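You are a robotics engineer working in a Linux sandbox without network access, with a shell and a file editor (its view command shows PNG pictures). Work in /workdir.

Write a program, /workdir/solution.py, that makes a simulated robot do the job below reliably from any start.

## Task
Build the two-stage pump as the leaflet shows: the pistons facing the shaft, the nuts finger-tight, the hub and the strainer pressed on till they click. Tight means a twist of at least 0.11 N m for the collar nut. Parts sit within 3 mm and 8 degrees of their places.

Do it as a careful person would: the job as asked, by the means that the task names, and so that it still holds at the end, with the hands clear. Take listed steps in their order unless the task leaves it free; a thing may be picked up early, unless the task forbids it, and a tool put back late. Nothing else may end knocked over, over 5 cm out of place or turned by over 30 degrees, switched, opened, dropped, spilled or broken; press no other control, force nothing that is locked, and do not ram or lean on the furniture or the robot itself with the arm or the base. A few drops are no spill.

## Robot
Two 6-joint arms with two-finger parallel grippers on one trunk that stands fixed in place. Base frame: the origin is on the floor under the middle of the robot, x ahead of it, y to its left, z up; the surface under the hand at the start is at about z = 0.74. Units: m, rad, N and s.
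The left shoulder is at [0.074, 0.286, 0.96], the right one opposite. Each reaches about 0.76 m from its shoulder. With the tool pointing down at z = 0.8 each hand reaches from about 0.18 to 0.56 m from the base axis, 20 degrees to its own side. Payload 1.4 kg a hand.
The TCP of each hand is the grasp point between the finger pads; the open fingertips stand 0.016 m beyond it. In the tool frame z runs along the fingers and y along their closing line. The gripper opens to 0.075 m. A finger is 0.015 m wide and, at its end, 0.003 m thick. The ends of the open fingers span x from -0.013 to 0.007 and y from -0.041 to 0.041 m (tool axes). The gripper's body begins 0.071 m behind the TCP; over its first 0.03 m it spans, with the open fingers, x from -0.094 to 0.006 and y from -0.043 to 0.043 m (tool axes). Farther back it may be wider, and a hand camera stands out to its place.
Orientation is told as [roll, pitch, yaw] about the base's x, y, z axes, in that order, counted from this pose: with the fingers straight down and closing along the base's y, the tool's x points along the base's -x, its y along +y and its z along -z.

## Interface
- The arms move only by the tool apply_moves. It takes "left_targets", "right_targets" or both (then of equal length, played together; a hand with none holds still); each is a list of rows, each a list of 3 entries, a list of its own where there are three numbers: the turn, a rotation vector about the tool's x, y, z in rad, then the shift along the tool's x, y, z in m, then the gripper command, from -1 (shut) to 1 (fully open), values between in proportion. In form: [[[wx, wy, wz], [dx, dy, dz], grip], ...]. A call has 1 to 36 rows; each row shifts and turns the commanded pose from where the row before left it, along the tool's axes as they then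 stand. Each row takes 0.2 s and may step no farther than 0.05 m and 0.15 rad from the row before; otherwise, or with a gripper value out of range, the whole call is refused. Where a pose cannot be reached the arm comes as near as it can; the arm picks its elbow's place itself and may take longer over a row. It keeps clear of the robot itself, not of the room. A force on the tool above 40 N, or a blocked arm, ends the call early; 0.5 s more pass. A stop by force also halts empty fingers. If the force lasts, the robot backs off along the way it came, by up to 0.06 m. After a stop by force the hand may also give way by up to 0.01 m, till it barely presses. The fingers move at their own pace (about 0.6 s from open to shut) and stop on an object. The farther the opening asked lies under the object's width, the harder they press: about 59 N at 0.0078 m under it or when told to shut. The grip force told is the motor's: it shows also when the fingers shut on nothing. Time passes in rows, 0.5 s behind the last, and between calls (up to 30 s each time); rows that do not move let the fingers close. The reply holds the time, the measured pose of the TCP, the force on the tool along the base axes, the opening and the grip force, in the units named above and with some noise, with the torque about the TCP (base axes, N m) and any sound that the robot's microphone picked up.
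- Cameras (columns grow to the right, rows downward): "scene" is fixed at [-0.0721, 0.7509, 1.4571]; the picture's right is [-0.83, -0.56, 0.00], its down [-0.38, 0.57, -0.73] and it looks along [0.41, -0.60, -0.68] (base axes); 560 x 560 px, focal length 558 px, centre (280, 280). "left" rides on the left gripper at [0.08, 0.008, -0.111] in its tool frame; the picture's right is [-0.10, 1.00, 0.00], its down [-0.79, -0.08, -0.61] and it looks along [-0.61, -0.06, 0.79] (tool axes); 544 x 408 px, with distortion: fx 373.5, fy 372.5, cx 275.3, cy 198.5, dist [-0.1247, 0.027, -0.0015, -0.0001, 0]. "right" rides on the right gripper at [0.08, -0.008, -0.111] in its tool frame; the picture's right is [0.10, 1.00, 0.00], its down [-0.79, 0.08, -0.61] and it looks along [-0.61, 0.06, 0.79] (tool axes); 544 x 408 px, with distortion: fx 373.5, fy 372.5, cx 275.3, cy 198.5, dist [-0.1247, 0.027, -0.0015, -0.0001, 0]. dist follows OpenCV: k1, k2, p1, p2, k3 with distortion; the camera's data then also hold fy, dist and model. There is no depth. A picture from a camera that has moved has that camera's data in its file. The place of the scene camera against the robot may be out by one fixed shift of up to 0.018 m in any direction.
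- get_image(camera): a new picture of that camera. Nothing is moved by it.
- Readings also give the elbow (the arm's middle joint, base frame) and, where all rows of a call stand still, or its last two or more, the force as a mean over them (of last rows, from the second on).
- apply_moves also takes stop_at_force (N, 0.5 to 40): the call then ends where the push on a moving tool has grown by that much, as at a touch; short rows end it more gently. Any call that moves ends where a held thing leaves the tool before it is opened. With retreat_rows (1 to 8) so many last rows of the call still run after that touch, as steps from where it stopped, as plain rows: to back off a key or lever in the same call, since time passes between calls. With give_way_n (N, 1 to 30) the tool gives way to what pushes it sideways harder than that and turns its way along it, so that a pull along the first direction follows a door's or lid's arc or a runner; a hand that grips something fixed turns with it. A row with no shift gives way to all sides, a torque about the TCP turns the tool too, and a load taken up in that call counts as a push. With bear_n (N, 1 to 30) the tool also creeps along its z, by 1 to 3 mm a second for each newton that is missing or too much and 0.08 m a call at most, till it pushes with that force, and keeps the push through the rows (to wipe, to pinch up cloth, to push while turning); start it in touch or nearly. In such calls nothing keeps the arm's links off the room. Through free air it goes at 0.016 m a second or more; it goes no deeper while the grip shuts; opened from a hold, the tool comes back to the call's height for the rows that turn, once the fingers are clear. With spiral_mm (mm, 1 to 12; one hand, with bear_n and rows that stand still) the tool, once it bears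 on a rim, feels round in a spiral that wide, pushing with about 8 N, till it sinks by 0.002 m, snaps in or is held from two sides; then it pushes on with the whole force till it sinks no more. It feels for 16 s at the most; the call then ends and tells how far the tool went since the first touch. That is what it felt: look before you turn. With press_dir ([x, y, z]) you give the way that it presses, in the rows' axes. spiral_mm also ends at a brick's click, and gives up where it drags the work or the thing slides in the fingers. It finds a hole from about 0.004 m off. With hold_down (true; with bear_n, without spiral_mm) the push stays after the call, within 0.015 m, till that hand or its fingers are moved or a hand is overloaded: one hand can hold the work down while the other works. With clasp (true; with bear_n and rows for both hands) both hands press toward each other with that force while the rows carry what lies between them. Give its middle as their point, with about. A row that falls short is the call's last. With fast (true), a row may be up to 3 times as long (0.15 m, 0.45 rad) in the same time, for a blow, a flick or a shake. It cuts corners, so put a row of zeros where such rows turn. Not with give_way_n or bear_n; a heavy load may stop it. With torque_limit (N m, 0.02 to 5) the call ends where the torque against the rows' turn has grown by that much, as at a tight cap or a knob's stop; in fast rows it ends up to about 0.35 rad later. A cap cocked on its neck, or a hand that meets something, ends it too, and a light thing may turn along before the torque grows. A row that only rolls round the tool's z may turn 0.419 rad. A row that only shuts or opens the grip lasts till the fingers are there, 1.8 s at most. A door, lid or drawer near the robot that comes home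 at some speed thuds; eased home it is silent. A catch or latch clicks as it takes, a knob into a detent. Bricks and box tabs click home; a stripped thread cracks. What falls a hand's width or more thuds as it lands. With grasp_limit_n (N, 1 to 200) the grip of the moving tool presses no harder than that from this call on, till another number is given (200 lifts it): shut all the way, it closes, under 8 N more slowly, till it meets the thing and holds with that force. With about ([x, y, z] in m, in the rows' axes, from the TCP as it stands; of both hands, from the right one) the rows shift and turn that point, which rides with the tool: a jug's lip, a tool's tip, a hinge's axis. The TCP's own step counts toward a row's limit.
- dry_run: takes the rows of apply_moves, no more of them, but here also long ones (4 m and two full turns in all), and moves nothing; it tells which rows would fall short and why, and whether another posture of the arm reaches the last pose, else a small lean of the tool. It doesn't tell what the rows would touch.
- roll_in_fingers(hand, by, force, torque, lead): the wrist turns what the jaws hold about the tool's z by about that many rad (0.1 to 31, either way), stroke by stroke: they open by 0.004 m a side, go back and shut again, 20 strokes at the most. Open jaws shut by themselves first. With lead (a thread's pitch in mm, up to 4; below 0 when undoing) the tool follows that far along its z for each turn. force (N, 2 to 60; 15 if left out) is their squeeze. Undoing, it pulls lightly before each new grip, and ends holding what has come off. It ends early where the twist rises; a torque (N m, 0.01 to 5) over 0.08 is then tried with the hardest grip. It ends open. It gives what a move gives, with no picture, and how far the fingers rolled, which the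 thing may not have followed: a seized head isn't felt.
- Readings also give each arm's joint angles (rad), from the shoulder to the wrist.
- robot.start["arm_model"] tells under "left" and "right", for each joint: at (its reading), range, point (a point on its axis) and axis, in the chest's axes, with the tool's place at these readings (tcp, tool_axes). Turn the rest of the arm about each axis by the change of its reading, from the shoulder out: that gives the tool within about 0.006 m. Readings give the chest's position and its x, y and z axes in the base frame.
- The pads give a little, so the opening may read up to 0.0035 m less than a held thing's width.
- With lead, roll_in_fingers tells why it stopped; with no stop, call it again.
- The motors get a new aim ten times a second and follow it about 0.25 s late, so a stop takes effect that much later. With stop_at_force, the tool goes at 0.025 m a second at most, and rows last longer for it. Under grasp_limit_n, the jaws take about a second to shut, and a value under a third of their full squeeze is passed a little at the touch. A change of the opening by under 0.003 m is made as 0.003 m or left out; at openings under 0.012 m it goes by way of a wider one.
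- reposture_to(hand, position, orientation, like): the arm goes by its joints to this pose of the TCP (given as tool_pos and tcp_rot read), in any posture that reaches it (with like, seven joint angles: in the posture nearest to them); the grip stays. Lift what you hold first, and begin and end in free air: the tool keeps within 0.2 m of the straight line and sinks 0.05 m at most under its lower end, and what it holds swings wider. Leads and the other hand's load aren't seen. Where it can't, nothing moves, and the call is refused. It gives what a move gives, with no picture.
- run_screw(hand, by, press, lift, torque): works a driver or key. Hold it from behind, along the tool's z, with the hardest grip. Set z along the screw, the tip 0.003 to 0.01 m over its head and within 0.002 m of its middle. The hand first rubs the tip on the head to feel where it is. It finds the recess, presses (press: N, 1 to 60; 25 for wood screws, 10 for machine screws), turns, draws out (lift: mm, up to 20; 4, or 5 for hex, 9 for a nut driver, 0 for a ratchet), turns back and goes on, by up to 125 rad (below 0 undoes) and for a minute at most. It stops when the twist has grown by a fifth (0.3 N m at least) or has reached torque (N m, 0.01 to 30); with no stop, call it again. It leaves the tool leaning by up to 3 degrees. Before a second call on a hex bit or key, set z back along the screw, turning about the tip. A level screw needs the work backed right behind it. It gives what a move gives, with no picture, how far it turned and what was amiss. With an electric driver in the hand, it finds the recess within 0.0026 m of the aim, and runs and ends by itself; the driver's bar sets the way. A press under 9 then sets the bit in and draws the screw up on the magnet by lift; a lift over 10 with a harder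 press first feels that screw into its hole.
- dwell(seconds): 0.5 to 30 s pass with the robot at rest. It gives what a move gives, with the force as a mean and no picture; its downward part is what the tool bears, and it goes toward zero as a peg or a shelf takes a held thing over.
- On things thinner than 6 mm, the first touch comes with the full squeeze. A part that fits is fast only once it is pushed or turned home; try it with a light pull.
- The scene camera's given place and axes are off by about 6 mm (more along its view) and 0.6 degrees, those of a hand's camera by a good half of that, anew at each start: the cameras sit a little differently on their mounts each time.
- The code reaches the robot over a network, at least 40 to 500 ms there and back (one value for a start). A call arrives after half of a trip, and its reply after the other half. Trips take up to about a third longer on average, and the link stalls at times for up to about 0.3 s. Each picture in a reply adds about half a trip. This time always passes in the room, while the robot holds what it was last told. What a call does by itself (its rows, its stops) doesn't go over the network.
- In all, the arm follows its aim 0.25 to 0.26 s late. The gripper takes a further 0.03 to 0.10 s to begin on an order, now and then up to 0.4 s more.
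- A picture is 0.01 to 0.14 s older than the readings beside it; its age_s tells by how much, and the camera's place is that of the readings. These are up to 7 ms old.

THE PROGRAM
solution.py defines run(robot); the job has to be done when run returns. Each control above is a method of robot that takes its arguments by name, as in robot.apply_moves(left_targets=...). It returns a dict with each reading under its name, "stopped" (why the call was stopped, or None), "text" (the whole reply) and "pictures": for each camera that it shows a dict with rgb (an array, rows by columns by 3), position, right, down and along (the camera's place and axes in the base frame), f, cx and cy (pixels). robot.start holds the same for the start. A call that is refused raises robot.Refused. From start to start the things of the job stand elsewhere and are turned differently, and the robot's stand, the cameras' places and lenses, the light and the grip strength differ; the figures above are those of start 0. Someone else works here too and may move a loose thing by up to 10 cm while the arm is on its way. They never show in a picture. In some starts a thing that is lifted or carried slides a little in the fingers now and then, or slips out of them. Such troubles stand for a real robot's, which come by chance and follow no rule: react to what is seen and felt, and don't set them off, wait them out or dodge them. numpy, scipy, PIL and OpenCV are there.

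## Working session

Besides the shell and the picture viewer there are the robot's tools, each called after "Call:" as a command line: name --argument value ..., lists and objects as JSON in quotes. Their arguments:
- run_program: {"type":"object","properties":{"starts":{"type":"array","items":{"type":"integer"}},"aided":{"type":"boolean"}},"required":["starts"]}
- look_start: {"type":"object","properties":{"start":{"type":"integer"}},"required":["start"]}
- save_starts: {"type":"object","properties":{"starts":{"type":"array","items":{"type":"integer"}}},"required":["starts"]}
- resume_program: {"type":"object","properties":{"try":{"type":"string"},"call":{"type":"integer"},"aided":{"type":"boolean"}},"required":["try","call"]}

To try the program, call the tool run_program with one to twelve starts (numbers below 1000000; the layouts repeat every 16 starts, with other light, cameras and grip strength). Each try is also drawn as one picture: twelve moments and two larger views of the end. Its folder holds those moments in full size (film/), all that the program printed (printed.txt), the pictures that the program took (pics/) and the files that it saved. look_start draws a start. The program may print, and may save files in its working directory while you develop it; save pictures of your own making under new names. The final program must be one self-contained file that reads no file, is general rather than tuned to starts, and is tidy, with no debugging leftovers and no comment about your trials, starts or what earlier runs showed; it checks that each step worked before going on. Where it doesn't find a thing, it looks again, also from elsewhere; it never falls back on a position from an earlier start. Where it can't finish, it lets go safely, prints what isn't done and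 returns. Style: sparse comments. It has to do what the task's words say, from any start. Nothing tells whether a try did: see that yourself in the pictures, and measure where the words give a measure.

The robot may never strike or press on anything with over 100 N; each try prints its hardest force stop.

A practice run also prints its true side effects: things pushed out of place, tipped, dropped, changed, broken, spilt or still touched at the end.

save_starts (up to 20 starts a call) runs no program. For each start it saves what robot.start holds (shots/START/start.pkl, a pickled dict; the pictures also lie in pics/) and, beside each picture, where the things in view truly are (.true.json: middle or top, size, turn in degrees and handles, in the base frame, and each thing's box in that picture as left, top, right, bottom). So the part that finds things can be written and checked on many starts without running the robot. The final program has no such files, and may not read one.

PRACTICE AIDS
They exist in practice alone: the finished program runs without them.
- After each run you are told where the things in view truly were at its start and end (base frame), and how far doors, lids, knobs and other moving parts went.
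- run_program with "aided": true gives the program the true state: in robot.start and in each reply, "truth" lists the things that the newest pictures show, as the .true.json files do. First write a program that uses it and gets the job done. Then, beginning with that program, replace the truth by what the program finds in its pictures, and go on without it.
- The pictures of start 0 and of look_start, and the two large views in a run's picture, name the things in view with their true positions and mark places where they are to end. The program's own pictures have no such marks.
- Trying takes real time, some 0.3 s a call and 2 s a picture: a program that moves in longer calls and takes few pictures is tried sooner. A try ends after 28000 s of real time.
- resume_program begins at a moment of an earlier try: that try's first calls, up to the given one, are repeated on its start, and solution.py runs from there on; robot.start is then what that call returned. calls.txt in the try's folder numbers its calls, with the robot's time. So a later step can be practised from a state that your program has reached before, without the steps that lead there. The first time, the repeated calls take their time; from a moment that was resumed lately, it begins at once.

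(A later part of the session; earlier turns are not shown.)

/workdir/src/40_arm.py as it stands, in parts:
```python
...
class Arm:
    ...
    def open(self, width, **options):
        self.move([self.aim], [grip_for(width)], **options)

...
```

```bash
cd /workdir && cp -r src /tmp/src_047 && for d in runs/047_*; do echo $d snaps $(grep -ciE "heard: (snap|click)" $d/mycalls.txt) pop $(grep -c "heard: pop" $d/mycalls.txt) thud $(grep -c "thud" $d/mycalls.txt) leant $(grep -c "leant on" $d/mycalls.txt) tight $(grep -c "tight True" $d/log.txt) spirals $(grep -c "  spiral" $d/log.txt) $(grep "STATE 16" $d/log.txt | cut -d' ' -f5-); done; sed -n '/STATE 6/,$p' runs/047_start90/log.txt | grep -v "  pump\|^ *[0-9]* views" | cut -c1-200 | head -70
```

```text
runs/047_start75 snaps 2 pop 0 thud 0 leant 0 tight 3 spirals 1 real 1820 s sim 1.26e+03 rss 221 max 221
runs/047_start76 snaps 2 pop 0 thud 0 leant 0 tight 3 spirals 0 real 2083 s sim 1.54e+03 rss 275 max 275
runs/047_start77 snaps 2 pop 0 thud 0 leant 0 tight 3 spirals 3 real 1973 s sim 1.31e+03 rss 218 max 218
runs/047_start79 snaps 2 pop 0 thud 0 leant 0 tight 3 spirals 1 real 1837 s sim 1.21e+03 rss 246 max 246
runs/047_start80 snaps 2 pop 0 thud 0 leant 0 tight 3 spirals 0 real 1991 s sim 1.49e+03 rss 221 max 221
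runs/047_start81 snaps 2 pop 0 thud 0 leant 0 tight 3 spirals 0 real 1744 s sim 1.24e+03 rss 221 max 220
runs/047_start82 snaps 2 pop 0 thud 0 leant 0 tight 3 spirals 1 real 1843 s sim 1.31e+03 rss 263 max 263
runs/047_start83 snaps 2 pop 0 thud 0 leant 0 tight 3 spirals 2 real 1951 s sim 1.47e+03 rss 250 max 250
runs/047_start84 snaps 2 pop 0 thud 0 leant 0 tight 3 spirals 34 3256 s sim 2.42e+03 rss 262 max 284
runs/047_start86 snaps 2 pop 0 thud 0 leant 0 tight 3 spirals 1 real 1940 s sim 1.38e+03 rss 230 max 230
runs/047_start88 snaps 2 pop 0 thud 0 leant 0 tight 3 spirals 1 real 2149 s sim 1.57e+03 rss 237 max 236
runs/047_start90 snaps 0 pop 0 thud 1 leant 0 tight 0 spirals 0
 358 STATE 6 real 815 s sim 578 rss 223 max 223
 358 piston element right 2.8 False tool [0.000 -0.000] [0.436 -0.191 0.753] 24
 361   seen piston element [-0.5 -0.8 0.0 0.0 -0.0 -1604.7]
 361 piston element right 2.79 False tool [0.000 0.000] [0.427 -0.195 0.753] 24
 363   seen piston element collar nut [-0.7 2.7 0.0 0.0 0.0 11.1]
 365   part 0.629 0.535 220 [-0.1 0.2 -1.0 0.0 0.0 -3.7]
 368   closed 23.8 24 0 [-0.7 0.4 -0.3 -1.2 3.2 0.1] [1.8 1.0 3.3]
 370   held 0.559 153 [-0.9 0.2 1.2 0.1 -9.3 -13.3] slid 0.577 wide 0.585 [-1.2 0.1 1.8 0.5 -16.1 -14.9]
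 372   held 0.555 152 [-0.2 0.0 0.3 -0.1 -4.1 2.1] slid 0.555 wide 0.557 [-0.2 0.0 0.5 -0.1 -7.3 2.9]
 374   down 1.9
 377 piston element left 0.572 True tool [13.9 -0.0] [0.322 -0.061 0.753] 24
 380   seen piston element shaft bearing [-2.0 -4.1 0.0 -0.0 -0.0 18.3]
 382   part 0.684 0.653 240 [-0.5 -0.2 0.0 -0.0 -0.0 4.4]
 386   closed 23.8 24 0 [-0.6 -0.4 -0.5 1.7 -0.3 4.6] [0.5 0.1 2.6]
 388   held 0.614 164 [-1.4 0.0 0.5 0.3 -8.5 5.3] slid 0.629 wide 0.641 [-1.9 0.1 1.0 0.2 -16.5 5.3]
 389 TROUBLE the piston element has slipped out 
 390 SEARCH piston element [0.449 0.025 0.893]
 396 TROUBLE no way is found to take the piston element 
 396 piston element left 10.2 False tool [36.8 1.1] [0.378 -0.007 0.752] 39.1
 398   seen piston element piston element [2.2 -0.1 -1.3 -21.0 -189.8 27.6]
 400 TROUBLE no way is found to take the piston element 
 405 TROUBLE no way is found to take the piston element 
 405 piston element right 14.7 False tool [26.9 -2.9] [0.381 -0.006 0.753] 39.1
 407   seen piston element [1.1 -0.1 -1.3 -37.0 -59.2 20.0]
 409 TROUBLE no way is found to take the piston element 
 411 TROUBLE no way is found to take the piston element 
 411 piston element left 10.7 False tool [41.2 -2.5] [0.381 -0.007 0.754] 39.1
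 414   seen piston element piston element coupling hub bronze spacer [1.6 0.0 -1.0 -45.4 8.8 21.4]
 417 TROUBLE no way is found to take the piston element 
 417 piston element left 11.8 False tool [41.2 -1.6] [0.381 -0.006 0.754] 39.1
 420   seen piston element piston element bronze spacer [1.6 -0.3 -0.4 -19.9 28.8 2.8]
 422 TROUBLE no way is found to take the piston element 
```

View /workdir/runs/047_start90/film.png

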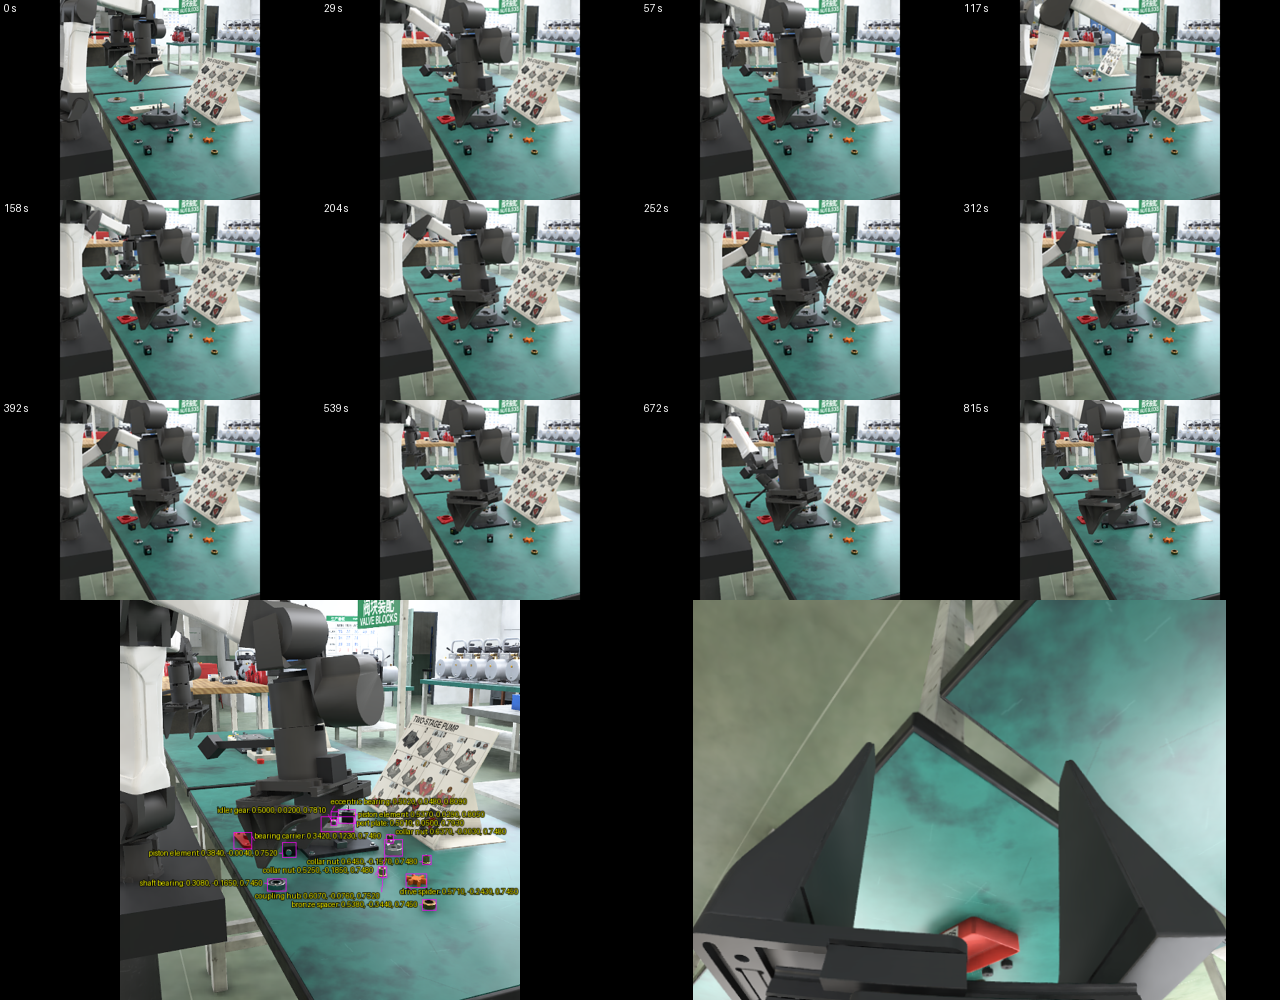

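```bash
cd /workdir && ls runs/047_start90/v | tail -24 | tr '\n' ' '; cat dev/vv.py | head -30; python dev/vv.py 047_start90 398:stock 407:stock 414:stock 420:stock
```

```text
0394_0131_stock.pkl 0396_0132_stock.pkl 0398_0133_pump.pkl 0398_0134_stock.pkl 0400_0135_pump.pkl 0400_0136_stock.pkl 0402_0137_pump.pkl 0402_0138_stock.pkl 0405_0139_pump.pkl 0405_0140_stock.pkl 0407_0141_pump.pkl 0407_0142_stock.pkl 0409_0143_pump.pkl 0409_0144_stock.pkl 0411_0145_pump.pkl 0411_0146_stock.pkl 0414_0147_pump.pkl 0414_0148_stock.pkl 0417_0149_pump.pkl 0417_0150_stock.pkl 0420_0151_pump.pkl 0420_0152_stock.pkl 0422_0153_pump.pkl 0422_0154_stock.pkl import sys; sys.path.insert(0,'/workdir/dev')
from dl import *
# usage: vv.py RUN[_start] name-substrings... [-r radius] [-n cols] [-s scale] [-c] (clean too)
a=sys.argv[1:]; opt={'-r':0,'-n':3,'-s':0}
clean='-c' in a; a=[x for x in a if x!='-c']
for k in opt:
    if k in a: i=a.index(k); opt[k]=float(a[i+1]); del a[i:i+2]
d=sorted(glob.glob('/workdir/runs/%s*'%(a[0] if '_' in a[0] else '%03d_'%int(a[0]))))[0]
fs=[f for p in a[1:] for f in sorted(glob.glob(d+'/v/*')) if (('%04d_'%int(p.split(':')[0]) in f.split('/')[-1][:5] and p.partition(':')[2] in f) if p[0].isdigit() else p in f.split('/')[-1])]
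ims=[]
for f in fs:
    v=pickle.load(open(f,'rb')); px=np.vstack(v['px']+[np.zeros((0,2))])
    if opt['-r']:
        r=opt['-r']; s=opt['-s'] or 210/r; c=(px.min(0)+px.max(0))/2 if len(px) else np.array([272,150]); im=crop(v['rgb'],c,r,s); q=(c+r-px)*s
    else:
        s=opt['-s'] or 1; im=cv2.resize(v['rgb'][:300],None,fx=s,fy=s,interpolation=cv2.INTER_CUBIC)[::-1,::-1].copy(); q=np.array(im.shape[1::-1])-1-((px+.5)*s-.5)
    if clean: ims.append(im.copy())
    for u in np.round(q).astype(int):
        if 0<=u[0]<im.shape[1] and 0<=u[1]<im.shape[0]: im[u[1]:u[1]+1+(s>2.5),u[0]:u[0]+1+(s>2.5)]=(255,255,0)
    cv2.putText(im,f.split('/')[-1][:-4],(3,12),0,.4,(255,80,255),1); ims.append(im)
mont(ims,int(opt['-n']),'/workdir/tmp/v.png'); print(len(ims))
4
```

View /workdir/tmp/v.png

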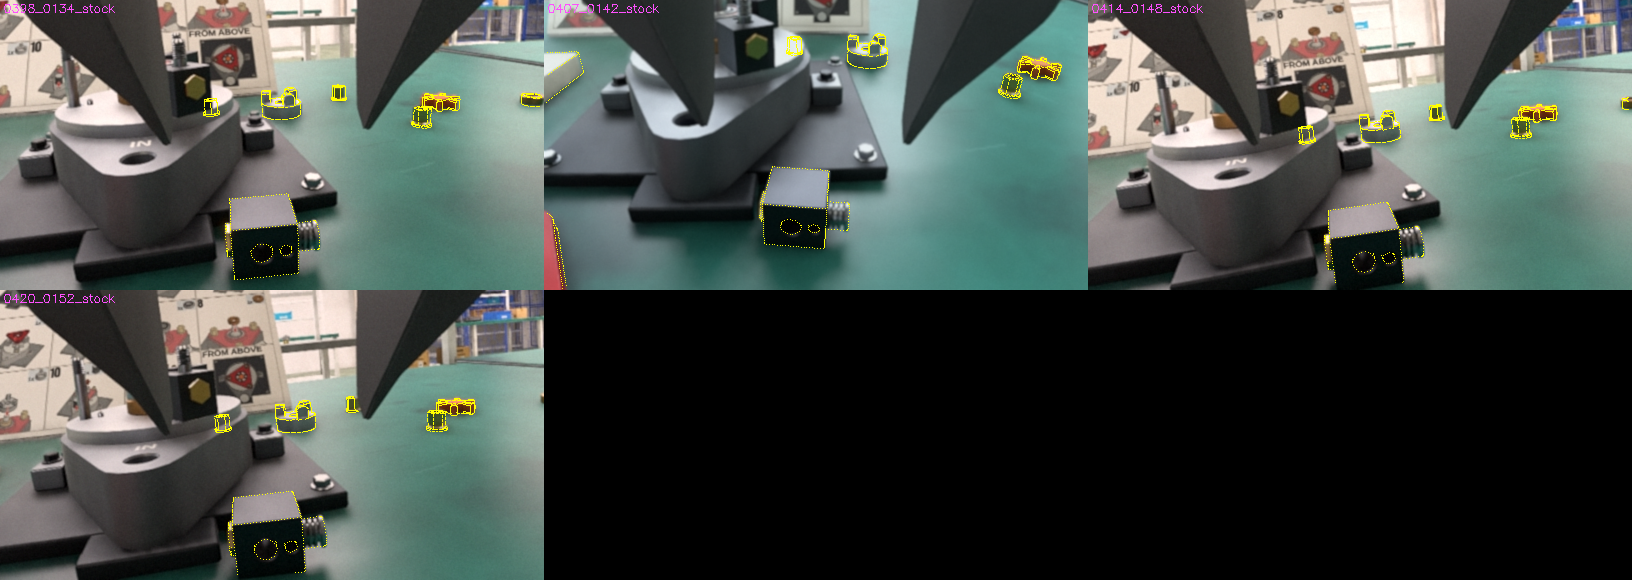

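```bash
cd /workdir && for f in runs/03[4-9]*/log.txt runs/04*/log.txt; do grep -A14 "TROUBLE.*slipped" $f | grep "SEARCH\| tool \[" | awk -v r=$(echo $f | cut -d/ -f2) '/SEARCH/{s=$0; getline; print r, s, "|", $0}' | sed -E 's/ +/ /g; s/\| [0-9]+ [a-z]+ [a-z]+ /| /' | cut -c1-170; done; ls dev/*.py | tr '\n' ' '
```

```text
034_start26 305 SEARCH piston element [0.462 0.017 0.896] | left 12.3 False tool [26.9 0.6] [0.336 -0.036 0.753] 39.1
035_start30 130 SEARCH drive shaft [0.294 0.138 0.858] | right 10.9 False tool [41.2 -2.3] [0.190 0.073 0.758] 15
035_start35 417 SEARCH piston element [0.391 -0.042 0.881] | right 5.11 False tool [-13.9 -0.0] [0.207 0.049 0.753] 39.1
036_start30 131 SEARCH drive shaft [0.294 0.138 0.857] | left 0.00289 True tool [-0.000 -0.000] [0.259 0.149 0.790] 15
039_start33 664 SEARCH coupling hub [0.498 0.009 0.860] | right 1.44 True tool [19.6 -0.0] [0.552 -0.040 0.753] 40
039_start34 318 SEARCH piston element [0.327 -0.106 0.774] | left 0.649 True tool [13.9 -0.0] [0.345 -0.128 0.753] 24
039_start34 809 SEARCH suction strainer [0.315 0.260 0.807] | left 10.9 False tool [-29.9 -9.7] [0.298 0.274 0.757] 35
039_start34 826 SEARCH suction strainer [0.416 0.366 0.791] | left 19.3 False tool [4.0 3.2] [0.428 0.362 0.757] 35
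042_start49 249 SEARCH piston element [0.450 -0.238 0.775] | right 0.915 True tool [-0.000 0.000] [0.413 -0.309 0.753] 24
042_start50 253 SEARCH piston element [0.426 -0.036 0.816] | left 1.85 True tool [19.6 -0.0] [0.396 -0.122 0.753] 24
042_start52 488 SEARCH collar nut [0.439 -0.094 0.784] | right 0.731 True tool [13.9 -0.0] [0.445 -0.138 0.748] 13
042_start56 315 SEARCH piston element [0.391 -0.087 0.772] | left 0.617 True tool [13.9 -0.0] [0.368 -0.115 0.753] 24
042_start56 377 SEARCH bearing carrier [0.574 0.397 0.802] | left 0.943 True tool [19.6 -0.0] [0.567 0.464 0.750] 43
042_start61 117 SEARCH drive shaft [0.336 0.037 0.856] | left 18.7 False tool [4.0 4.4] [0.343 0.104 0.756] 15
042_start61 293 SEARCH piston element [0.277 -0.094 0.793] | left 1.03 True tool [19.6 0.0] [0.346 -0.119 0.753] 24
042_start61 567 SEARCH collar nut [0.410 0.013 0.879] | left 0.654 True tool [7.0 -0.0] [0.369 -0.029 0.758] 13
042_start62 148 SEARCH port plate [0.342 0.425 0.778] | left 0.493 True tool [0.126 0.500] [0.317 0.461 0.749] 37
042_start62 235 SEARCH piston element [0.462 0.034 0.844] | left 0.407 True tool [13.9 0.0] [0.470 -0.009 0.753] 24
047_start76 315 SEARCH piston element [0.418 -0.210 0.770] | right 4.74 True tool [31.2 0.0] [0.372 -0.243 0.753] 24
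047_start76 417 SEARCH piston element [0.388 -0.298 0.791] | right 4.26 False tool [0.000 -0.000] [0.355 -0.359 0.753] 24
047_start76 421 SEARCH piston element [0.355 -0.361 0.753] | right 4.28 False tool [0.000 0.000] [0.418 -0.307 0.753] 24
047_start76 723 SEARCH shaft bearing [0.577 -0.176 0.828] | right 1.28 True tool [19.6 0.0] [0.580 -0.223 0.745] 35
047_start76 805 SEARCH coupling hub [0.546 -0.301 0.776] | right 1.2 True tool [19.6 0.0] [0.518 -0.357 0.753] 40
047_start79 280 SEARCH piston element [0.432 -0.239 0.785] | right 0.0851 True tool [7.0 0.0] [0.408 -0.313 0.753] 24
047_start82 149 SEARCH port plate [0.413 0.332 0.790] | left 0.704 True tool [13.3 -0.9] [0.365 0.376 0.750] 37
047_start82 227 SEARCH piston element [0.352 0.161 0.785] | left 0.645 True tool [13.9 0.0] [0.312 0.182 0.753] 24
047_start90 390 SEARCH piston element [0.449 0.025 0.893] | left 10.2 False tool [36.8 1.1] [0.378 -0.007 0.752] 39.1
dev/a1.py dev/a2.py dev/a3.py dev/ba0.py dev/d1.py dev/dbg.py dev/dl.py dev/drv_push.py dev/e1.py dev/e2.py dev/e3.py dev/e4.py dev/e5.py dev/e50.py dev/ed.py dev/fake.py dev/geo.py dev/lib.py dev/n1.py dev/n2.py dev/parts.py dev/resync.py dev/rs.py dev/stuck38.py dev/t1.py dev/t10.py dev/t11.py dev/t12.py dev/t13.py dev/t14.py dev/t15.py dev/t16.py dev/t17.py dev/t18.py dev/t19.py dev/t2.py dev/t20.py dev/t21.py dev/t22.py dev/t23.py dev/t24.py dev/t25.py dev/t26.py dev/t27.py dev/t28.py dev/t29.py dev/t3.py dev/t30.py dev/t31.py dev/t32.py dev/t33.py dev/t34.py dev/t35.py dev/t36.py dev/t37.py dev/t38.py dev/t39.py dev/t4.py dev/t40.py dev/t41.py dev/t42.py dev/t43.py dev/t44.py dev/t45.py dev/t46.py dev/t47.py dev/t48.py dev/t49.py dev/t5.py dev/t50.py dev/t51.py dev/t52.py dev/t53.py dev/t54.py dev/t55.py dev/t56.py dev/t57.py dev/t58.py dev/t59.py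 dev/t6.py dev/t60.py dev/t61.py dev/t62.py dev/t63.py dev/t64.py dev/t65.py dev/t66.py dev/t67.py dev/t68.py dev/t69.py dev/t7.py dev/t70.py dev/t71.py dev/t72.py dev/t8.py dev/t9.py dev/vv.py dev/xlib.py 
```

```bash
cd /workdir && grep -v "  pump\|^ *[0-9]* views\|  held\|  part\|  align\|  tug\|  pull\|  spun" runs/047_start84/log.txt | cut -c1-170 | awk 'NR<=40 || /TROUBLE|STATE|tool/' | head -90
```

```text
   6 mount left 0.595 [1.2 1.2 -9.4 3.3 -0.3 -1.9]
  14 mount right 0.58 [1.0 0.2 -2.4 1.9 1.1 -0.3]
  18 first sight left 0.64 [0.452 0.037 0.737 -0.051 -0.001 0.029]
  20 pump left 0.62 [0.5 -2.0 1.7 -10.7 8.5 -10.2]
  22 pump left 0.632 [-1.5 1.8 0.8 3.8 -6.3 2.4]
  24 pump left 0.643 [-0.3 -1.2 3.6 4.6 -3.0 -4.9]
  26 pump left 0.614 [1.1 -0.6 0.3 -3.5 5.6 -3.0]
  28 pump left 0.687 [-0.6 0.7 -0.3 -1.1 7.8 -3.2]
  30 pump left 0.642 [-1.1 -0.0 0.7 -2.9 2.7 -0.1]
  32 pump left 0.659 [-1.1 -1.1 0.6 1.0 -2.9 -2.4]
  35 first sight right 0.673 [0.448 0.043 0.736 -0.013 0.018 -0.010]
  37 pump right 0.683 [0.3 0.9 -0.6 -4.7 -4.3 -3.6]
  39 pump right 0.681 [-0.3 0.9 -0.4 -2.2 -0.1 6.4]
  41 pump right 0.65 [0.3 -0.6 2.3 6.6 -1.5 -0.8]
  43 pump right 0.656 [-0.5 1.8 0.9 -1.2 -3.7 -5.9]
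  45 pump right 0.63 [0.8 -0.3 -1.9 4.3 2.5 0.6]
  47 pump right 0.651 [2.0 -0.9 -0.5 4.0 11.1 0.5]
  49 pump right 0.655 [-0.3 1.5 0.9 -4.1 1.9 1.9]
  49 pump at [0.451 0.059 0.740 0.000 0.000 0.020] [-8.9 -10.6 11.3 11.7 29.7 -18.6 -25.0 4.5 -18.2 -26.7 -0.0 -0.6 1.4 8.6 -9.9 1.4 1.9 -0.1 -3.1 0.1 7.2 1.9] [15.9 -6.6
  49 STATE cal real 120 s sim 91.3 rss 175 max 196
  65 ('eccentric bearing', 5.0) ('suction strainer', 5.0) ('gear board', 5.0) ('bronze spacer', 4.8) ('shaft bearing', 4.8) ('idler gear', 4.5) ('coupling hub', 3.6) ('po
  65 STATE survey real 304 s sim 168 rss 204 max 204
  65 idler gear left 0.176 True tool [7.0 0.0] [0.541 0.173 0.761] 12
  68   seen eccentric bearing idler gear [0.052 -0.337 -0.000 -0.000 0.000 -0.064]
  77 TROUBLE the fingers meet something by the idler gear 
  78 idler gear left 0.184 True tool [7.0 -0.0] [0.541 0.173 0.761] 12
  80   seen gear board eccentric bearing idler gear bearing carrier suction strainer [1.9 3.0 -0.0 0.0 -0.0 13.6]
  90   closed 11 12 0 [0.7 0.7 1.3 -2.3 0.4 0.5] [-1.8 -0.3 1.7]
 113   press 17 [-0.8 0.3 -16.6 1.1 2.0 -1.3] [-2.8 1.6 4.0] 
 114   press 17.1 [-0.9 0.3 -16.6 1.1 2.0 -1.3] [-3.7 3.4 4.8] 
 115   spiral 16.5 [-3.0 2.2 6.3] the left tool went since the first touch: [-0.0004, 0.0001, -0.0004]
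 116   press 16.7 [-0.9 0.4 -16.3 5.1 21.5 -3.1] [-3.1 2.1 4.8] 
 134   press 16.3 [0.7 0.0 -15.9 1.6 2.3 1.1] [-0.1 0.2 4.7] 
 135   press 16.2 [0.8 0.0 -15.7 1.6 2.4 1.1] [-0.6 -0.2 5.7] 
 136   spiral 15.6 [-2.1 2.9 6.1] the left tool went since the first touch: [-0.0002, -0.0002, -0.0003]
 137   press 16.1 [1.2 0.7 -15.5 -10.7 6.3 -2.4] [2.4 -0.1 6.4] 
 145   press 17.5 [0.5 0.8 -17.0 -4.4 -3.8 5.8] [2.3 -1.3 5.7] 
 146   press 17.5 [0.5 0.8 -16.9 -3.7 -3.2 5.8] [2.9 -1.3 6.1] 
 147   spiral 17.1 [1.4 -0.9 11.0] the left tool went since the first touch: [-0.0001, -0.0001, -0.0001]
 148   press 17 [0.3 0.5 -16.4 2.1 -1.2 13.0] [0.0 0.4 5.7] 
 172 STATE 1 real 511 s sim 344 rss 219 max 219
 172 drive shaft left 0.0848 True tool [7.0 -0.0] [0.260 0.176 0.790] 15
 210 STATE 2 real 572 s sim 394 rss 221 max 221
 210 port plate left 0.545 True tool [7.0 -0.0] [0.307 0.376 0.749] 37
 241   spiral 52.4 [-2.7 2.2 3.4] the left tool went since the first touch: [-0.0004, 0.0002, -0.0003]
 256   spiral 4.41 [2.5 -2.0 3.1] the left tool went since the first touch: [-0.0015, 0.0012, -0.0484]
 262 STATE 3 real 695 s sim 480 rss 221 max 221
 262 eccentric bearing left 0.894 True tool [19.6 -0.0] [0.601 0.187 0.747] 40
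 290 STATE 4 real 734 s sim 511 rss 221 max 221
 290 piston element left 1.12 True tool [13.9 -0.0] [0.280 0.101 0.753] 24
 316   spiral 42.3 [0.5 -0.5 5.5] the left tool went since the first touch: [-0.0002, -0.0001, 0.0002]
 336   spiral 42.6 [2.9 -1.2 8.8] the left tool went since the first touch: [0.0001, -0.0002, 0.0001]
 353   spiral 41.8 [-4.8 3.0 6.0] the left tool went since the first touch: [-0.0003, -0.0001, 0.0001]
 374   spiral 41.1 [-5.6 0.7 7.3] the left tool went since the first touch: [0.0009, 0.0007, 0.0001]
 395   spiral 42.1 [-5.1 1.8 6.4] the left tool went since the first touch: [0.0007, 0.001, 0.0001]
 420 STATE 5 real 1059 s sim 747 rss 221 max 221
 420 piston element left 0.291 True tool [7.0 0.0] [0.309 -0.135 0.753] 24
 445   spiral 43.3 [-1.5 0.7 5.1] the left tool went since the first touch: [0.0, 0.0, -0.0001]
 466   spiral 43.8 [1.2 1.0 7.1] the left tool went since the first touch: [0.0, -0.0003, 0.0]
 487   spiral 44 [1.8 0.2 9.7] the left tool went since the first touch: [-0.0003, 0.0001, -0.0001]
 499   spiral 2.44 [0.100 0.200 0.500] the left tool went since the first touch: [-0.0021, -0.0025, -0.0408]
 505 STATE 6 real 1317 s sim 920 rss 221 max 221
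 505 piston element right 3.58 True tool [27.8 -0.0] [0.477 -0.370 0.753] 24
 510 piston element right 3.64 True tool [27.8 0.0] [0.469 -0.314 0.753] 24
 523 TROUBLE the right arm can't reach there 
 530 piston element right 2.7 False tool [-0.000 -0.000] [0.441 -0.340 0.753] 24
 548 piston element left 0.161 True tool [-0.000 -0.000] [0.319 -0.100 0.753] 24
 571   spiral 3.66 [-2.3 1.4 0.2] the left tool went since the first touch: [-0.0017, 0.0019, -0.0409]
 592   spiral 3.36 [2.6 4.2 9.7] the left tool went since the first touch: [0.0, 0.0, 0.0002]
 613   spiral 2.49 [-1.6 -7.6 8.7] the left tool went since the first touch: [0.0003, 0.0018, -0.0004]
 619 STATE 7 real 1654 s sim 1.11e+03 rss 249 max 248
 619 bearing carrier left 2.44 True tool [27.8 0.0] [0.659 0.342 0.750] 43
 621 bearing carrier left 2.42 True tool [27.8 -0.0] [0.639 0.336 0.750] 43
 647   spiral 16.4 [-2.0 1.4 6.8] the left tool went since the first touch: [0.0002, -0.0001, -0.0001]
 663   spiral 16.5 [2.7 1.7 8.7] the left tool went since the first touch: [-0.0007, 0.0003, -0.0002]
 684   spiral 15.1 [-4.2 5.1 10.4] the left tool went since the first touch: [-0.0007, 0.0003, -0.0002]
 705   spiral 16.9 [1.4 3.2 9.9] the left tool went since the first touch: [-0.0045, 0.0004, 0.001]
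 726   spiral 15.8 [-0.9 -0.4 5.0] the left tool went since the first touch: [-0.0034, 0.0034, 0.0011]
 733 STATE 8 real 2177 s sim 1.33e+03 rss 258 max 257
 733 collar nut left 1.51 True tool [19.6 0.0] [0.319 -0.189 0.748] 13
 780   spiral 7.87 [-4.7 1.6 6.6] the left tool went since the first touch: [0.0, 0.0, -0.0002]
 800   spiral 8.78 [2.2 -0.9 8.8] the left tool went since the first touch: [0.0, -0.0003, 0.0003]
 820   spiral 8.27 [-3.1 2.1 7.4] the left tool went since the first touch: [-0.0003, -0.0001, 0.0004]
 838   spiral 8.28 [-7.4 0.2 10.3] the left tool went since the first touch: [0.0006, 0.0006, 0.0]
 855   spiral 7.99 [-4.3 -0.5 8.5] the left tool went since the first touch: [0.0004, 0.0002, -0.0001]
 876   spiral 7.88 [-3.9 -0.1 9.7] the left tool went since the first touch: [0.0, 0.0012, 0.0003]
 879 TROUBLE the collar nut doesn't go into its place 
 887 collar nut left 0.892 True tool [13.9 -0.0] [0.412 0.361 0.748] 13
 930   spiral 9.3 [1.9 -1.5 9.7] the left tool went since the first touch: [-0.0003, -0.0002, 0.0002]
 951   spiral 6.93 [2.1 -2.7 10.4] the left tool went since the first touch: [-0.0001, -0.0001, -0.0003]
```

```bash
cd /workdir && cat > dev/t73.py <<'E'
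import glob,re,collections
for f in sorted(glob.glob('/workdir/runs/0[34]*/log.txt')):
    if int(f.split('/')[-2][:3])<35: continue
    L=open(f).read().split('\n'); M={}; side=None; sp=collections.Counter(); n=collections.Counter(); al=collections.Counter()
    for l in L:
        m=re.match(r' *\d+ mount (left|right) (\S+) \[(.*)\]',l)
        if m: M[m[1]]=(m[2],m[3])
        m=re.match(r' *\d+ ([a-z ]+?) (left|right) ([\d.]+) (True|False) tool',l)
        if m: side=m[2]
        if side: sp[side]+='  spiral' in l; n[side]+='  closed' in l; al[side]+='  align' in l
    for s in M:
        z=float(M[s][1].split()[2])
        if abs(z)>4.5 or sp[s]>2: print(f.split('/')[-2],s,*M[s],'grabs',n[s],'spirals',sp[s],'aligns',al[s])
E
python dev/t73.py; grep -h " mount " runs/04*/log.txt | tr -d '[]' | awk '{n++; for(i=5;i<=10;i++){s[i]+=$i; q[i]+=$i*$i}} END{for(i=5;i<=10;i++) printf "%.1f±%.1f ", s[i]/n, sqrt(q[i]/n-(s[i]/n)^2); print n}'; cat src/20_view.py
```

```text
035_start27 right 0.527 1.3 -0.5 5.6 1.1 4.8 0.2 grabs 15 spirals 1 aligns 40
035_start29 left 0.559 1.2 0.2 -6.1 1.1 2.7 2.2 grabs 8 spirals 0 aligns 24
035_start32 right 0.583 2.1 -0.3 -5.3 2.6 1.9 1.2 grabs 6 spirals 0 aligns 16
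035_start35 left 0.52 -2.3 1.4 -5.6 1.8 0.7 4.3 grabs 5 spirals 9 aligns 40
035_start35 right 0.543 -0.0 1.3 -6.6 0.8 0.7 -0.7 grabs 16 spirals 0 aligns 32
035_start42 left 0.525 1.0 1.8 1.5 0.2 4.9 8.7 grabs 12 spirals 5 aligns 30
038_start44 left 0.544 -0.3 4.9 -4.6 -0.9 2.3 2.3 grabs 7 spirals 0 aligns 17
039_start34 right 0.588 -2.9 -0.6 2.2 0.6 -2.9 -3.9 grabs 9 spirals 4 aligns 29
039_start38 left 0.557 -0.0 2.1 -5.8 -1.0 2.5 -2.8 grabs 9 spirals 1 aligns 32
039_start43 right 0.549 -0.4 -1.9 -3.6 2.5 2.8 -2.7 grabs 13 spirals 3 aligns 32
039_start45 right 0.569 1.8 -1.4 -6.5 2.4 2.0 -1.6 grabs 8 spirals 0 aligns 30
039_start48 left 0.61 0.2 -1.4 -3.2 1.8 0.6 2.4 grabs 12 spirals 5 aligns 43
039_start51 right 0.544 -2.0 3.0 1.3 1.9 -1.2 -1.1 grabs 16 spirals 4 aligns 37
042_start49 left 0.594 -2.3 2.8 -7.6 -0.9 1.0 -4.0 grabs 7 spirals 0 aligns 17
042_start50 left 0.566 -0.4 1.5 -8.6 -0.7 -0.1 0.5 grabs 12 spirals 0 aligns 39
042_start53 right 0.507 3.9 -0.2 -8.9 3.3 4.0 1.9 grabs 11 spirals 0 aligns 30
042_start54 left 0.62 2.8 1.2 -5.9 0.5 2.9 4.2 grabs 14 spirals 2 aligns 41
042_start54 right 0.524 2.1 3.1 4.7 1.5 -1.7 -4.5 grabs 7 spirals 1 aligns 13
042_start55 right 0.488 1.7 2.0 -2.0 -0.5 -2.8 -0.8 grabs 16 spirals 3 aligns 42
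042_start56 right 0.552 -1.5 4.1 11.4 0.0 -0.8 0.5 grabs 4 spirals 0 aligns 4
042_start60 left 0.578 -4.9 1.6 -4.8 2.9 -0.6 1.0 grabs 7 spirals 0 aligns 23
043_start64 left 0.644 -0.9 -2.6 4.9 2.6 2.2 -0.2 grabs 12 spirals 0 aligns 29
043_start66 right 0.57 -3.0 -2.1 0.2 2.9 -2.4 0.2 grabs 8 spirals 5 aligns 28
043_start67 left 0.569 0.3 2.5 4.5 5.0 1.5 6.4 grabs 4 spirals 3 aligns 22
043_start70 right 0.51 -0.3 -3.6 -6.3 2.0 0.7 0.0 grabs 10 spirals 1 aligns 16
043_start73 left 0.666 2.0 -0.2 6.1 2.1 0.9 -0.3 grabs 16 spirals 0 aligns 33
043_start73 right 0.54 2.0 0.4 -6.8 -0.2 0.9 -0.0 grabs 4 spirals 0 aligns 14
043_start74 right 0.498 2.8 -0.1 -5.5 -0.1 2.8 -0.4 grabs 9 spirals 0 aligns 28
047_start75 left 0.601 -2.5 -4.6 -5.2 4.0 -0.5 1.8 grabs 3 spirals 0 aligns 8
047_start75 right 0.527 -0.3 -0.4 -5.4 0.9 -3.1 -8.8 grabs 15 spirals 1 aligns 38
047_start76 right 0.521 -1.2 1.0 -5.7 1.0 -4.0 1.4 grabs 18 spirals 0 aligns 32
047_start80 left 0.554 -0.4 2.3 6.2 2.8 0.9 2.7 grabs 13 spirals 0 aligns 33
047_start84 left 0.595 1.2 1.2 -9.4 3.3 -0.3 -1.9 grabs 12 spirals 33 aligns 113
-0.0±1.9 0.4±2.0 -0.7±3.9 1.4±1.7 0.6±2.1 0.1±2.8 72
# ---------------------------------------------------------------- pictures and model fitting

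def behind_trunk(eyes, points):
    """Whether the edge of the trunk's plate hides each point from its eye."""
    above, depth = eyes[..., 2] - 0.87, eyes[..., 2] - points[..., 2]
    edge = eyes + (points - eyes) * (above / np.maximum(depth, MM))[..., None]
    return (above > 0) & (depth > above) & (edge[..., 0] < 0.176) & (np.abs(edge[..., 1]) < 0.45)


class View:
    """A picture with the pose of its camera; `blocked` marks the pixels that show the fingers."""

    def __init__(self, picture):
        self.rgb = picture["rgb"][:290]
        axes = np.array([picture["right"], picture["down"], picture["along"]], float).T
        self.told = frame(picture["position"], Rotation.from_matrix(axes).as_matrix())
        self.pose = self.told
        self.focal = np.array([picture["f"], picture.get("fy", picture["f"])])
        self.centre = np.array([picture["cx"], picture["cy"]])
        self.dist = np.array(picture.get("dist", np.zeros(5)), float)
        self.blocked = np.zeros(self.rgb.shape[:2], bool)
        self._slopes = self._tints = None

    def shrunk(self, scale):
        small = copy.copy(self)
        small.rgb = cv2.resize(self.rgb, None, fx=scale, fy=scale, interpolation=cv2.INTER_AREA)
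        small.blocked = cv2.resize(self.blocked.astype(np.uint8), small.rgb.shape[1::-1]) > 0
        small.focal, small.centre = self.focal * scale, (self.centre + 0.5) * scale - 0.5
        small._slopes = small._tints = None
        return small

    @property
    def slopes(self):
        if self._slopes is None:
            tone = cv2.GaussianBlur(np.sqrt(self.rgb.astype(np.float32) + 10) * 16, (0, 0), 0.6)
            self._slopes = [cv2.Scharr(tone, cv2.CV_32F, *order, scale=1 / 32) for order in ((1, 0), (0, 1))]
        return self._slopes

    @property
    def tints(self):
        """How WARM and how GREY each pixel is; the green mat is neither."""
        if self._tints is None:
            red, green, blue = np.moveaxis(cv2.GaussianBlur(self.rgb.astype(np.float32), (0, 0), 0.7), 2, 0)
            total = red + green + blue + 40
            warm = np.clip(((red - blue) / total - 0.06) / 0.07, 0, 1)
            mat = np.clip(((green - red) / total - 0.02) / 0.05, 0, 1)
            self._tints = np.array([warm, 1 - np.maximum(warm, mat)])
        return self._tints

    def layers(self):
        """How much of an edge lies near each pixel, for eight directions of its normal; then WARM and GREY."""
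        gx, gy = self.slopes
        xx, xy, yy = (cv2.transform(product, np.full((1, 3), 1 / 3)) for product in (gx * gx, gx * gy, gy * gy))
        edges = []
        for cos, sin in polar(1.0, np.arange(8) * math.pi / 8).tolist():
            across = xx * cos ** 2 + xy * (2 * cos * sin) + yy * sin ** 2
            edge = cv2.dilate((across / (xx + yy + 1e-6)) ** 3 * across / (across + 36), np.ones((3, 3)))
            edges.append(cv2.GaussianBlur(edge, (0, 0), 0.9))
        return np.concatenate([np.array(edges) - 0.5 * np.roll(edges, 4, 0), self.tints]) * ~self.blocked

    def pixels(self, points):
        local = (points - self.pose[:3, 3]) @ self.pose[:3, :3]
        x, y = np.moveaxis(np.clip(local[..., :2] / np.maximum(local[..., 2:], 1e-3), -1.3, 1.3), -1, 0)
        k1, k2, p1, p2, k3 = self.dist
        r2 = x * x + y * y
        gain = 1 + r2 * (k1 + r2 * (k2 + r2 * k3))
        return np.stack([x * gain + 2 * p1 * x * y + p2 * (r2 + 2 * x * x),
                         y * gain + p1 * (r2 + 2 * y * y) + 2 * p2 * x * y], -1) * self.focal + self.centre

    def on_level(self, pixels, height):
        matrix = np.array([[self.focal[0], 0, self.centre[0]], [0, self.focal[1], self.centre[1]], [0, 0, 1]])
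        plain = cv2.undistortPoints(np.array(pixels, float).reshape(-1, 1, 2), matrix, self.dist)[:, 0]
        rays = np.c_[plain, np.ones(len(plain))] @ self.pose[:3, :3].T
        return self.pose[:3, 3] + rays * ((height - self.pose[2, 3]) / np.minimum(rays[:, 2], -1e-3))[:, None]

    def normals(self, points, tangents):
        """The pixels of edge samples, their normals in the picture and their lengths in pixels to the metre."""
        pixels = self.pixels(points)
        along = (self.pixels(points + tangents * 1e-4) - pixels) * 1e4
        return pixels, unit(along)[..., ::-1] * [1, -1], norm(along)

    def shows(self, pixels, margin=3):
        size = np.array(self.rgb.shape[1::-1])
        cell = np.clip(np.round(pixels), 0, size - 1).astype(int)
        return ((pixels > margin) & (pixels < size - 1 - margin)).all(-1) & ~self.blocked[cell[..., 1], cell[..., 0]]

    def clear(self, points, others):
        """Which of the points are in the picture and hidden by none of the (shape, pose) pairs."""
        seen = self.shows(self.pixels(points)) & ~behind_trunk(self.pose[:3, 3], points)
        for shape, pose in others:
            if seen.any():
                back = inv(pose)
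                seen[seen] = ~shape.hides(carry(back, points[seen]), carry(back, self.pose[:3, 3]))
        return seen

    def edges(self, shape, pose, others=()):
        """Visible edge samples of a shape: their indices, places, pixels, normals in the picture and weights."""
        index = shape.outline(carry(inv(pose), self.pose[:3, 3]))
        index = index[self.clear(carry(pose, shape.points[index] + shape.away[index] * 1.3 * MM), others)]
        points = carry(pose, shape.points[index])
        pixels, normals, length = self.normals(points, shape.tangents[index] @ pose[:3, :3].T)
        length = np.minimum(length * norm(points - self.pose[:3, 3]) / self.focal[0], 1)
        return index, points, pixels, normals, shape.weights[index] * length

    def crossings(self, pixels, normals, reach):
        """Offsets and strengths of the picture's edges that lie across each normal."""
        offsets = np.arange(-reach - 0.5, reach + 0.6, 0.5)
        grid = (pixels[:, None] + normals[:, None] * offsets[:, None]).astype(np.float32)
        gx, gy = (cv2.remap(slope, grid, None, cv2.INTER_LINEAR) for slope in self.slopes)
        across = ((gx * normals[:, :1, None] + gy * normals[:, 1:, None]) ** 2).mean(2)
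        power = np.sqrt(across)
        left, middle, right = power[:, :-2], power[:, 1:-1], power[:, 2:]
        aligned = (across / ((gx ** 2 + gy ** 2).mean(2) + 1e-6))[:, 1:-1] ** 2
        strength = (middle > left) & (middle >= right) & self.shows(grid[:, 1:-1], 1)
        strength = strength * aligned * middle ** 2 / (middle ** 2 + 5.0 ** 2)
        return offsets[1:-1] + 0.25 * (left - right) / np.minimum(left - 2 * middle + right, -1e-6), strength


class Fit:
    """The pose at which some shapes lie on the edges of the pictures.

    Each sight is (view, shape, pose, others). All poses are moved alike: by `move`, a twist in the frame `about`
    whose expected size is `sigma`.
    """

    def __init__(self, sights, about, sigma, reaches=(6, 3, 2), start=None):
        sigma = np.maximum(sigma, 1e-7)
        prior = np.diag(sigma ** -2.0)
        state = np.zeros(6) if start is None else np.array(start, float)
        self.quality, self.weakest, self.count, self.info = 0.0, 0.0, 0.0, np.zeros((6, 6))
        for reach in reaches:
            rows = [row for row in (self._rows(sight, about, state, reach) for sight in sights) if row]
            if not rows:
                break
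            jacobian, offsets, strength, weight, normals = (np.concatenate(column) for column in zip(*rows))
            step = np.zeros(6)
            for blur in np.geomspace(reach * 0.55, max(0.6, reach * 0.2), 7):
                pull = strength * np.exp(-0.5 * ((offsets - (jacobian @ step)[:, None]) / blur) ** 2)
                total = pull.sum(1)
                aim = (pull * offsets).sum(1) / (total + 1e-9)
                trust = weight * total / (total + 0.25) / (1.5 + blur) ** 2
                self.info = jacobian.T @ (jacobian * trust[:, None])
                step = np.linalg.solve(self.info + prior, jacobian.T @ (trust * aim) - prior @ state)
            state = state + step
            match = (strength * np.exp(-0.5 * (offsets - (jacobian @ step)[:, None]) ** 2 / 0.9 ** 2)).max(1)
            self.count = weight.sum()
            self.quality = (weight * match).sum() / (self.count + 5)
            shares = weight * (polar(1.0, np.arange(6) * math.pi / 6) @ normals.T) ** 4
            self.weakest = (shares @ match / (shares.sum(1) + 2)).min()
        self.state = state
        self.spread = np.sqrt(np.diag(np.linalg.inv(self.info + prior)))
        self.move = about @ twist(state) @ inv(about)

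    @staticmethod
    def _rows(sight, about, state, reach):
        view, shape, pose, others = sight
        moved = about @ twist(state)
        move = moved @ inv(about)
        _, points, pixels, normals, weight = view.edges(shape, move @ pose, others)
        if len(points) == 0:
            return None
        axes = about[:3, :3].T
        nudges = [np.broadcast_to(axis, points.shape) for axis in axes]
        nudges += [np.cross(axis, points - moved[:3, 3]) for axis in axes]
        jacobian = np.stack([((view.pixels(points + 1e-5 * nudge) - pixels) * normals).sum(1) * 1e5
                             for nudge in nudges], 1)
        return (jacobian, *view.crossings(pixels, normals, reach), weight, normals)


def layer_of(normals):
    return np.round(np.arctan2(normals[..., 1], normals[..., 0]) * 8 / math.pi).astype(int) % 8


def best_fit(sights, about, sigma, reaches, starts, enough=1.0):
    best = None
    for start in starts:
        fit = Fit(sights, about, sigma, reaches, start)
        if best is None or fit.quality > best.quality:
            best = fit
        if best.quality > enough:
            break
    return best


def scatter(sigma, count):
    return np.vstack([np.zeros(6), np.random.default_rng(0).normal(0, sigma, (count - 1, 6))])


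def sizes(shift, turn):
    return np.r_[np.broadcast_to(shift, 3) * MM, np.broadcast_to(turn, 3) * DEG]
```

```bash
cd /workdir && sed -n '/ 65 idler/,/STATE 1 /p' runs/047_start84/log.txt | cut -c1-170 | head -70; python dev/vv.py 047_start84 112:pump 112:held 133:held 70:part -s 2 -n 2
```

```text
  65 idler gear left 0.176 True tool [7.0 0.0] [0.541 0.173 0.761] 12
  68   pump 0.573 371 [0.4 -0.4 -0.3 1.6 -6.3 4.0] [0.4 0.4 0.7 4.5 3.9 2.8]
  68   seen eccentric bearing idler gear [0.052 -0.337 -0.000 -0.000 0.000 -0.064]
  70   part 0.504 0.42 245 [-0.124 0.485 0.900 -0.000 0.000 -0.948]
  77 TROUBLE the fingers meet something by the idler gear 
  78 idler gear left 0.184 True tool [7.0 -0.0] [0.541 0.173 0.761] 12
  80   seen gear board eccentric bearing idler gear bearing carrier suction strainer [1.9 3.0 -0.0 0.0 -0.0 13.6]
  82   part 0.62 0.535 254 [-0.5 -0.1 1.7 0.0 0.0 -1.0]
  90   closed 11 12 0 [0.7 0.7 1.3 -2.3 0.4 0.5] [-1.8 -0.3 1.7]
  92   held 0.512 181 [-2.4 -0.1 -0.2 -0.5 7.2 11.9] slid 0.588 wide 0.598 [-4.7 0.1 2.6 -0.2 2.9 12.1]
  94   pump 0.583 403 [0.5 0.7 0.8 -0.8 -1.1 3.0] [0.1 0.2 0.2 2.3 2.1 2.2]
  94   held 0.546 184 [-0.4 0.0 0.5 0.1 1.7 -2.4] slid 0.554 wide 0.557 [-1.4 0.1 1.7 0.1 -2.8 -4.2]
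  94   align [-0.6 -0.5 0.3 -9.6 -0.6 -6.7]
  98   pump 0.587 400 [0.3 0.1 1.3 -2.0 -3.1 1.8] [0.1 0.1 0.2 2.1 2.0 2.2]
  98   held 0.555 182 [-0.3 0.0 0.3 -0.1 0.2 -1.7] slid 0.56 wide 0.563 [-1.0 0.1 1.3 -0.3 -5.2 -2.4]
  98   align [1.3 -0.5 2.1 -5.2 -5.6 2.7]
 103   pump 0.585 402 [0.4 0.5 -0.1 1.7 -0.4 3.4] [0.1 0.1 0.2 2.2 2.1 2.2]
 103   held 0.554 183 [-0.258 0.015 0.312 -0.111 -0.166 -0.467] slid 0.554 wide 0.555 [-0.9 0.1 1.1 -0.1 -5.4 -0.6]
 103   align [0.7 0.8 -1.0 5.1 1.0 6.1]
 108   pump 0.576 400 [-0.4 0.2 -0.9 1.5 0.3 2.1] [0.1 0.2 0.2 2.3 2.1 2.2]
 108   held 0.558 184 [-0.246 0.035 0.298 0.151 -0.402 0.185] slid 0.562 wide 0.566 [-0.8 0.1 1.1 0.2 -5.7 -0.1]
 108   align [-1.1 0.9 -2.5 -0.2 3.4 -0.6]
 113   press 17 [-0.8 0.3 -16.6 1.1 2.0 -1.3] [-2.8 1.6 4.0] 
 114   press 17.1 [-0.9 0.3 -16.6 1.1 2.0 -1.3] [-3.7 3.4 4.8] 
 115   spiral 16.5 [-3.0 2.2 6.3] the left tool went since the first touch: [-0.0004, 0.0001, -0.0004]
 116   press 16.7 [-0.9 0.4 -16.3 5.1 21.5 -3.1] [-3.1 2.1 4.8] 
 119   pump 0.586 397 [0.368 -0.032 0.210 0.315 -0.450 1.305] [0.1 0.1 0.2 2.2 2.0 2.2]
 119   held 0.566 182 [0.0 0.1 0.1 0.2 -4.3 6.3] slid 0.567 wide 0.561 [-0.3 0.1 0.6 0.6 -13.4 8.2]
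 119   align [-2.5 0.8 2.2 8.2 27.2 -11.8]
 124   pump 0.583 390 [-0.4 -0.5 1.1 -1.8 -2.4 -0.1] [0.1 0.1 0.2 2.2 2.1 2.2]
 124   held 0.552 178 [0.0 0.0 0.0 -0.1 -2.9 1.7] slid 0.555 wide 0.551 [-0.3 0.1 0.4 -0.2 -10.2 2.3]
 124   align [1.8 -1.5 4.3 -5.4 -7.9 -3.1]
 129   pump 0.577 400 [-0.051 -0.061 0.104 0.211 -0.141 0.639] [0.1 0.1 0.2 2.2 2.1 2.2]
 129   held 0.549 184 [-0.143 0.044 0.175 0.028 -0.887 0.348] slid 0.549 wide 0.546 [-0.6 0.1 0.7 0.1 -5.6 0.7]
 129   align [0.581 -1.161 -0.185 1.469 -0.504 1.349]
 134   press 16.3 [0.7 0.0 -15.9 1.6 2.3 1.1] [-0.1 0.2 4.7] 
 135   press 16.2 [0.8 0.0 -15.7 1.6 2.4 1.1] [-0.6 -0.2 5.7] 
 136   spiral 15.6 [-2.1 2.9 6.1] the left tool went since the first touch: [-0.0002, -0.0002, -0.0003]
 137   press 16.1 [1.2 0.7 -15.5 -10.7 6.3 -2.4] [2.4 -0.1 6.4] 
 140   pump 0.6 395 [-1.3 -1.3 -1.0 1.8 0.6 -1.7] [0.1 0.1 0.2 2.3 2.1 2.2]
 140   held 0.556 179 [0.2 0.0 0.0 -0.0 -9.1 9.4] slid 0.555 wide 0.568 [-0.1 0.1 0.6 0.3 -28.3 11.3]
 140   align [-0.9 -0.1 -0.1 -0.8 15.7 -13.8]
 145   press 17.5 [0.5 0.8 -17.0 -4.4 -3.8 5.8] [2.3 -1.3 5.7] 
 146   press 17.5 [0.5 0.8 -16.9 -3.7 -3.2 5.8] [2.9 -1.3 6.1] 
 147   spiral 17.1 [1.4 -0.9 11.0] the left tool went since the first touch: [-0.0001, -0.0001, -0.0001]
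 148   press 17 [0.3 0.5 -16.4 2.1 -1.2 13.0] [0.0 0.4 5.7] 
 151   pump 0.584 397 [0.634 1.069 0.333 0.099 0.479 0.826] [0.1 0.1 0.2 2.2 2.0 2.2]
 151   held 0.548 180 [0.1 -0.0 -0.0 -0.4 -7.9 3.9] slid 0.548 wide 0.555 [-0.2 0.0 0.5 -0.7 -22.9 4.3]
 151   align [0.1 3.0 1.9 9.7 5.1 10.8]
 156   pump 0.593 394 [1.2 1.3 0.5 -0.7 -3.2 5.2] [0.1 0.1 0.2 2.2 2.0 2.1]
 156   held 0.54 177 [0.0 -0.0 0.0 -0.5 -4.3 0.3] slid 0.54 wide 0.544 [-0.3 0.0 0.4 -1.2 -14.3 0.7]
 156   align [2.8 -0.7 2.8 -4.1 -8.5 1.9]
 161   pump 0.579 403 [-1.1 -1.4 -0.6 1.6 1.5 -2.4] [0.1 0.2 0.2 2.3 2.1 2.2]
 161   held 0.544 180 [-0.1 0.0 0.1 -0.2 -3.0 0.7] slid 0.545 wide 0.546 [-0.4 0.1 0.6 -0.4 -10.3 0.6]
 161   align [-0.5 -0.7 -0.5 2.5 5.1 -2.3]
 166   press 3.27 [2.1 -1.9 -2.6 -8.9 -4.3 0.6] [2.5 -1.9 6.7] 
 167   home 3.11 [2.1 -2.2 9.0] 
 172   pump 0.685 440 [-0.351 -1.163 0.405 -0.091 0.617 -0.762] [0.2 0.2 0.3 2.5 2.4 2.3]
 172   fitted idler gear 0.636 201 [0.5 -0.2 0.3 6.3 17.0 -2.2] [0.3 -30.4 21.3 10.7 15.0 -525.8]
 172 STATE 1 real 511 s sim 344 rss 219 max 219
1
```

```bash
cd /workdir && python dev/vv.py 047_start84 108:pump 108:held 161:held 82:part -s 2 -n 2; ls runs/047_start84/pics | head; cat runs/047_start84/pics/$(ls runs/047_start84/pics | grep "left.json" | head -1) | tr -d ' \n' | cut -c1-600; echo;  cat runs/047_start83/pics/$(ls runs/047_start83/pics | grep "left.json" | head -1) | tr -d ' \n' | cut -c1-600
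```

```text
4
000_left.json
000_left.png
000_right.json
000_right.png
000_scene.json
000_scene.png
003_left.json
003_left.png
005_left.json
005_left.png
{"position":[0.2364,0.1246,1.1042],"right":[0.1028,0.9947,-0.008],"down":[0.7862,-0.0763,0.6133],"along":[0.6094,-0.0693,-0.7899],"f":373.5,"cx":275.3,"cy":198.5,"fy":372.5,"dist":[-0.1247,0.027,-0.0015,-0.0001,0],"model":"radial","age_s":0.041}

{"position":[0.1769,0.0985,1.1408],"right":[0.1036,0.9946,-0.0081],"down":[0.787,-0.077,0.6121],"along":[0.6082,-0.0698,-0.7908],"f":373.5,"cx":275.3,"cy":198.5,"fy":372.5,"dist":[-0.1247,0.027,-0.0015,-0.0001,0],"model":"radial","age_s":0.035}
```

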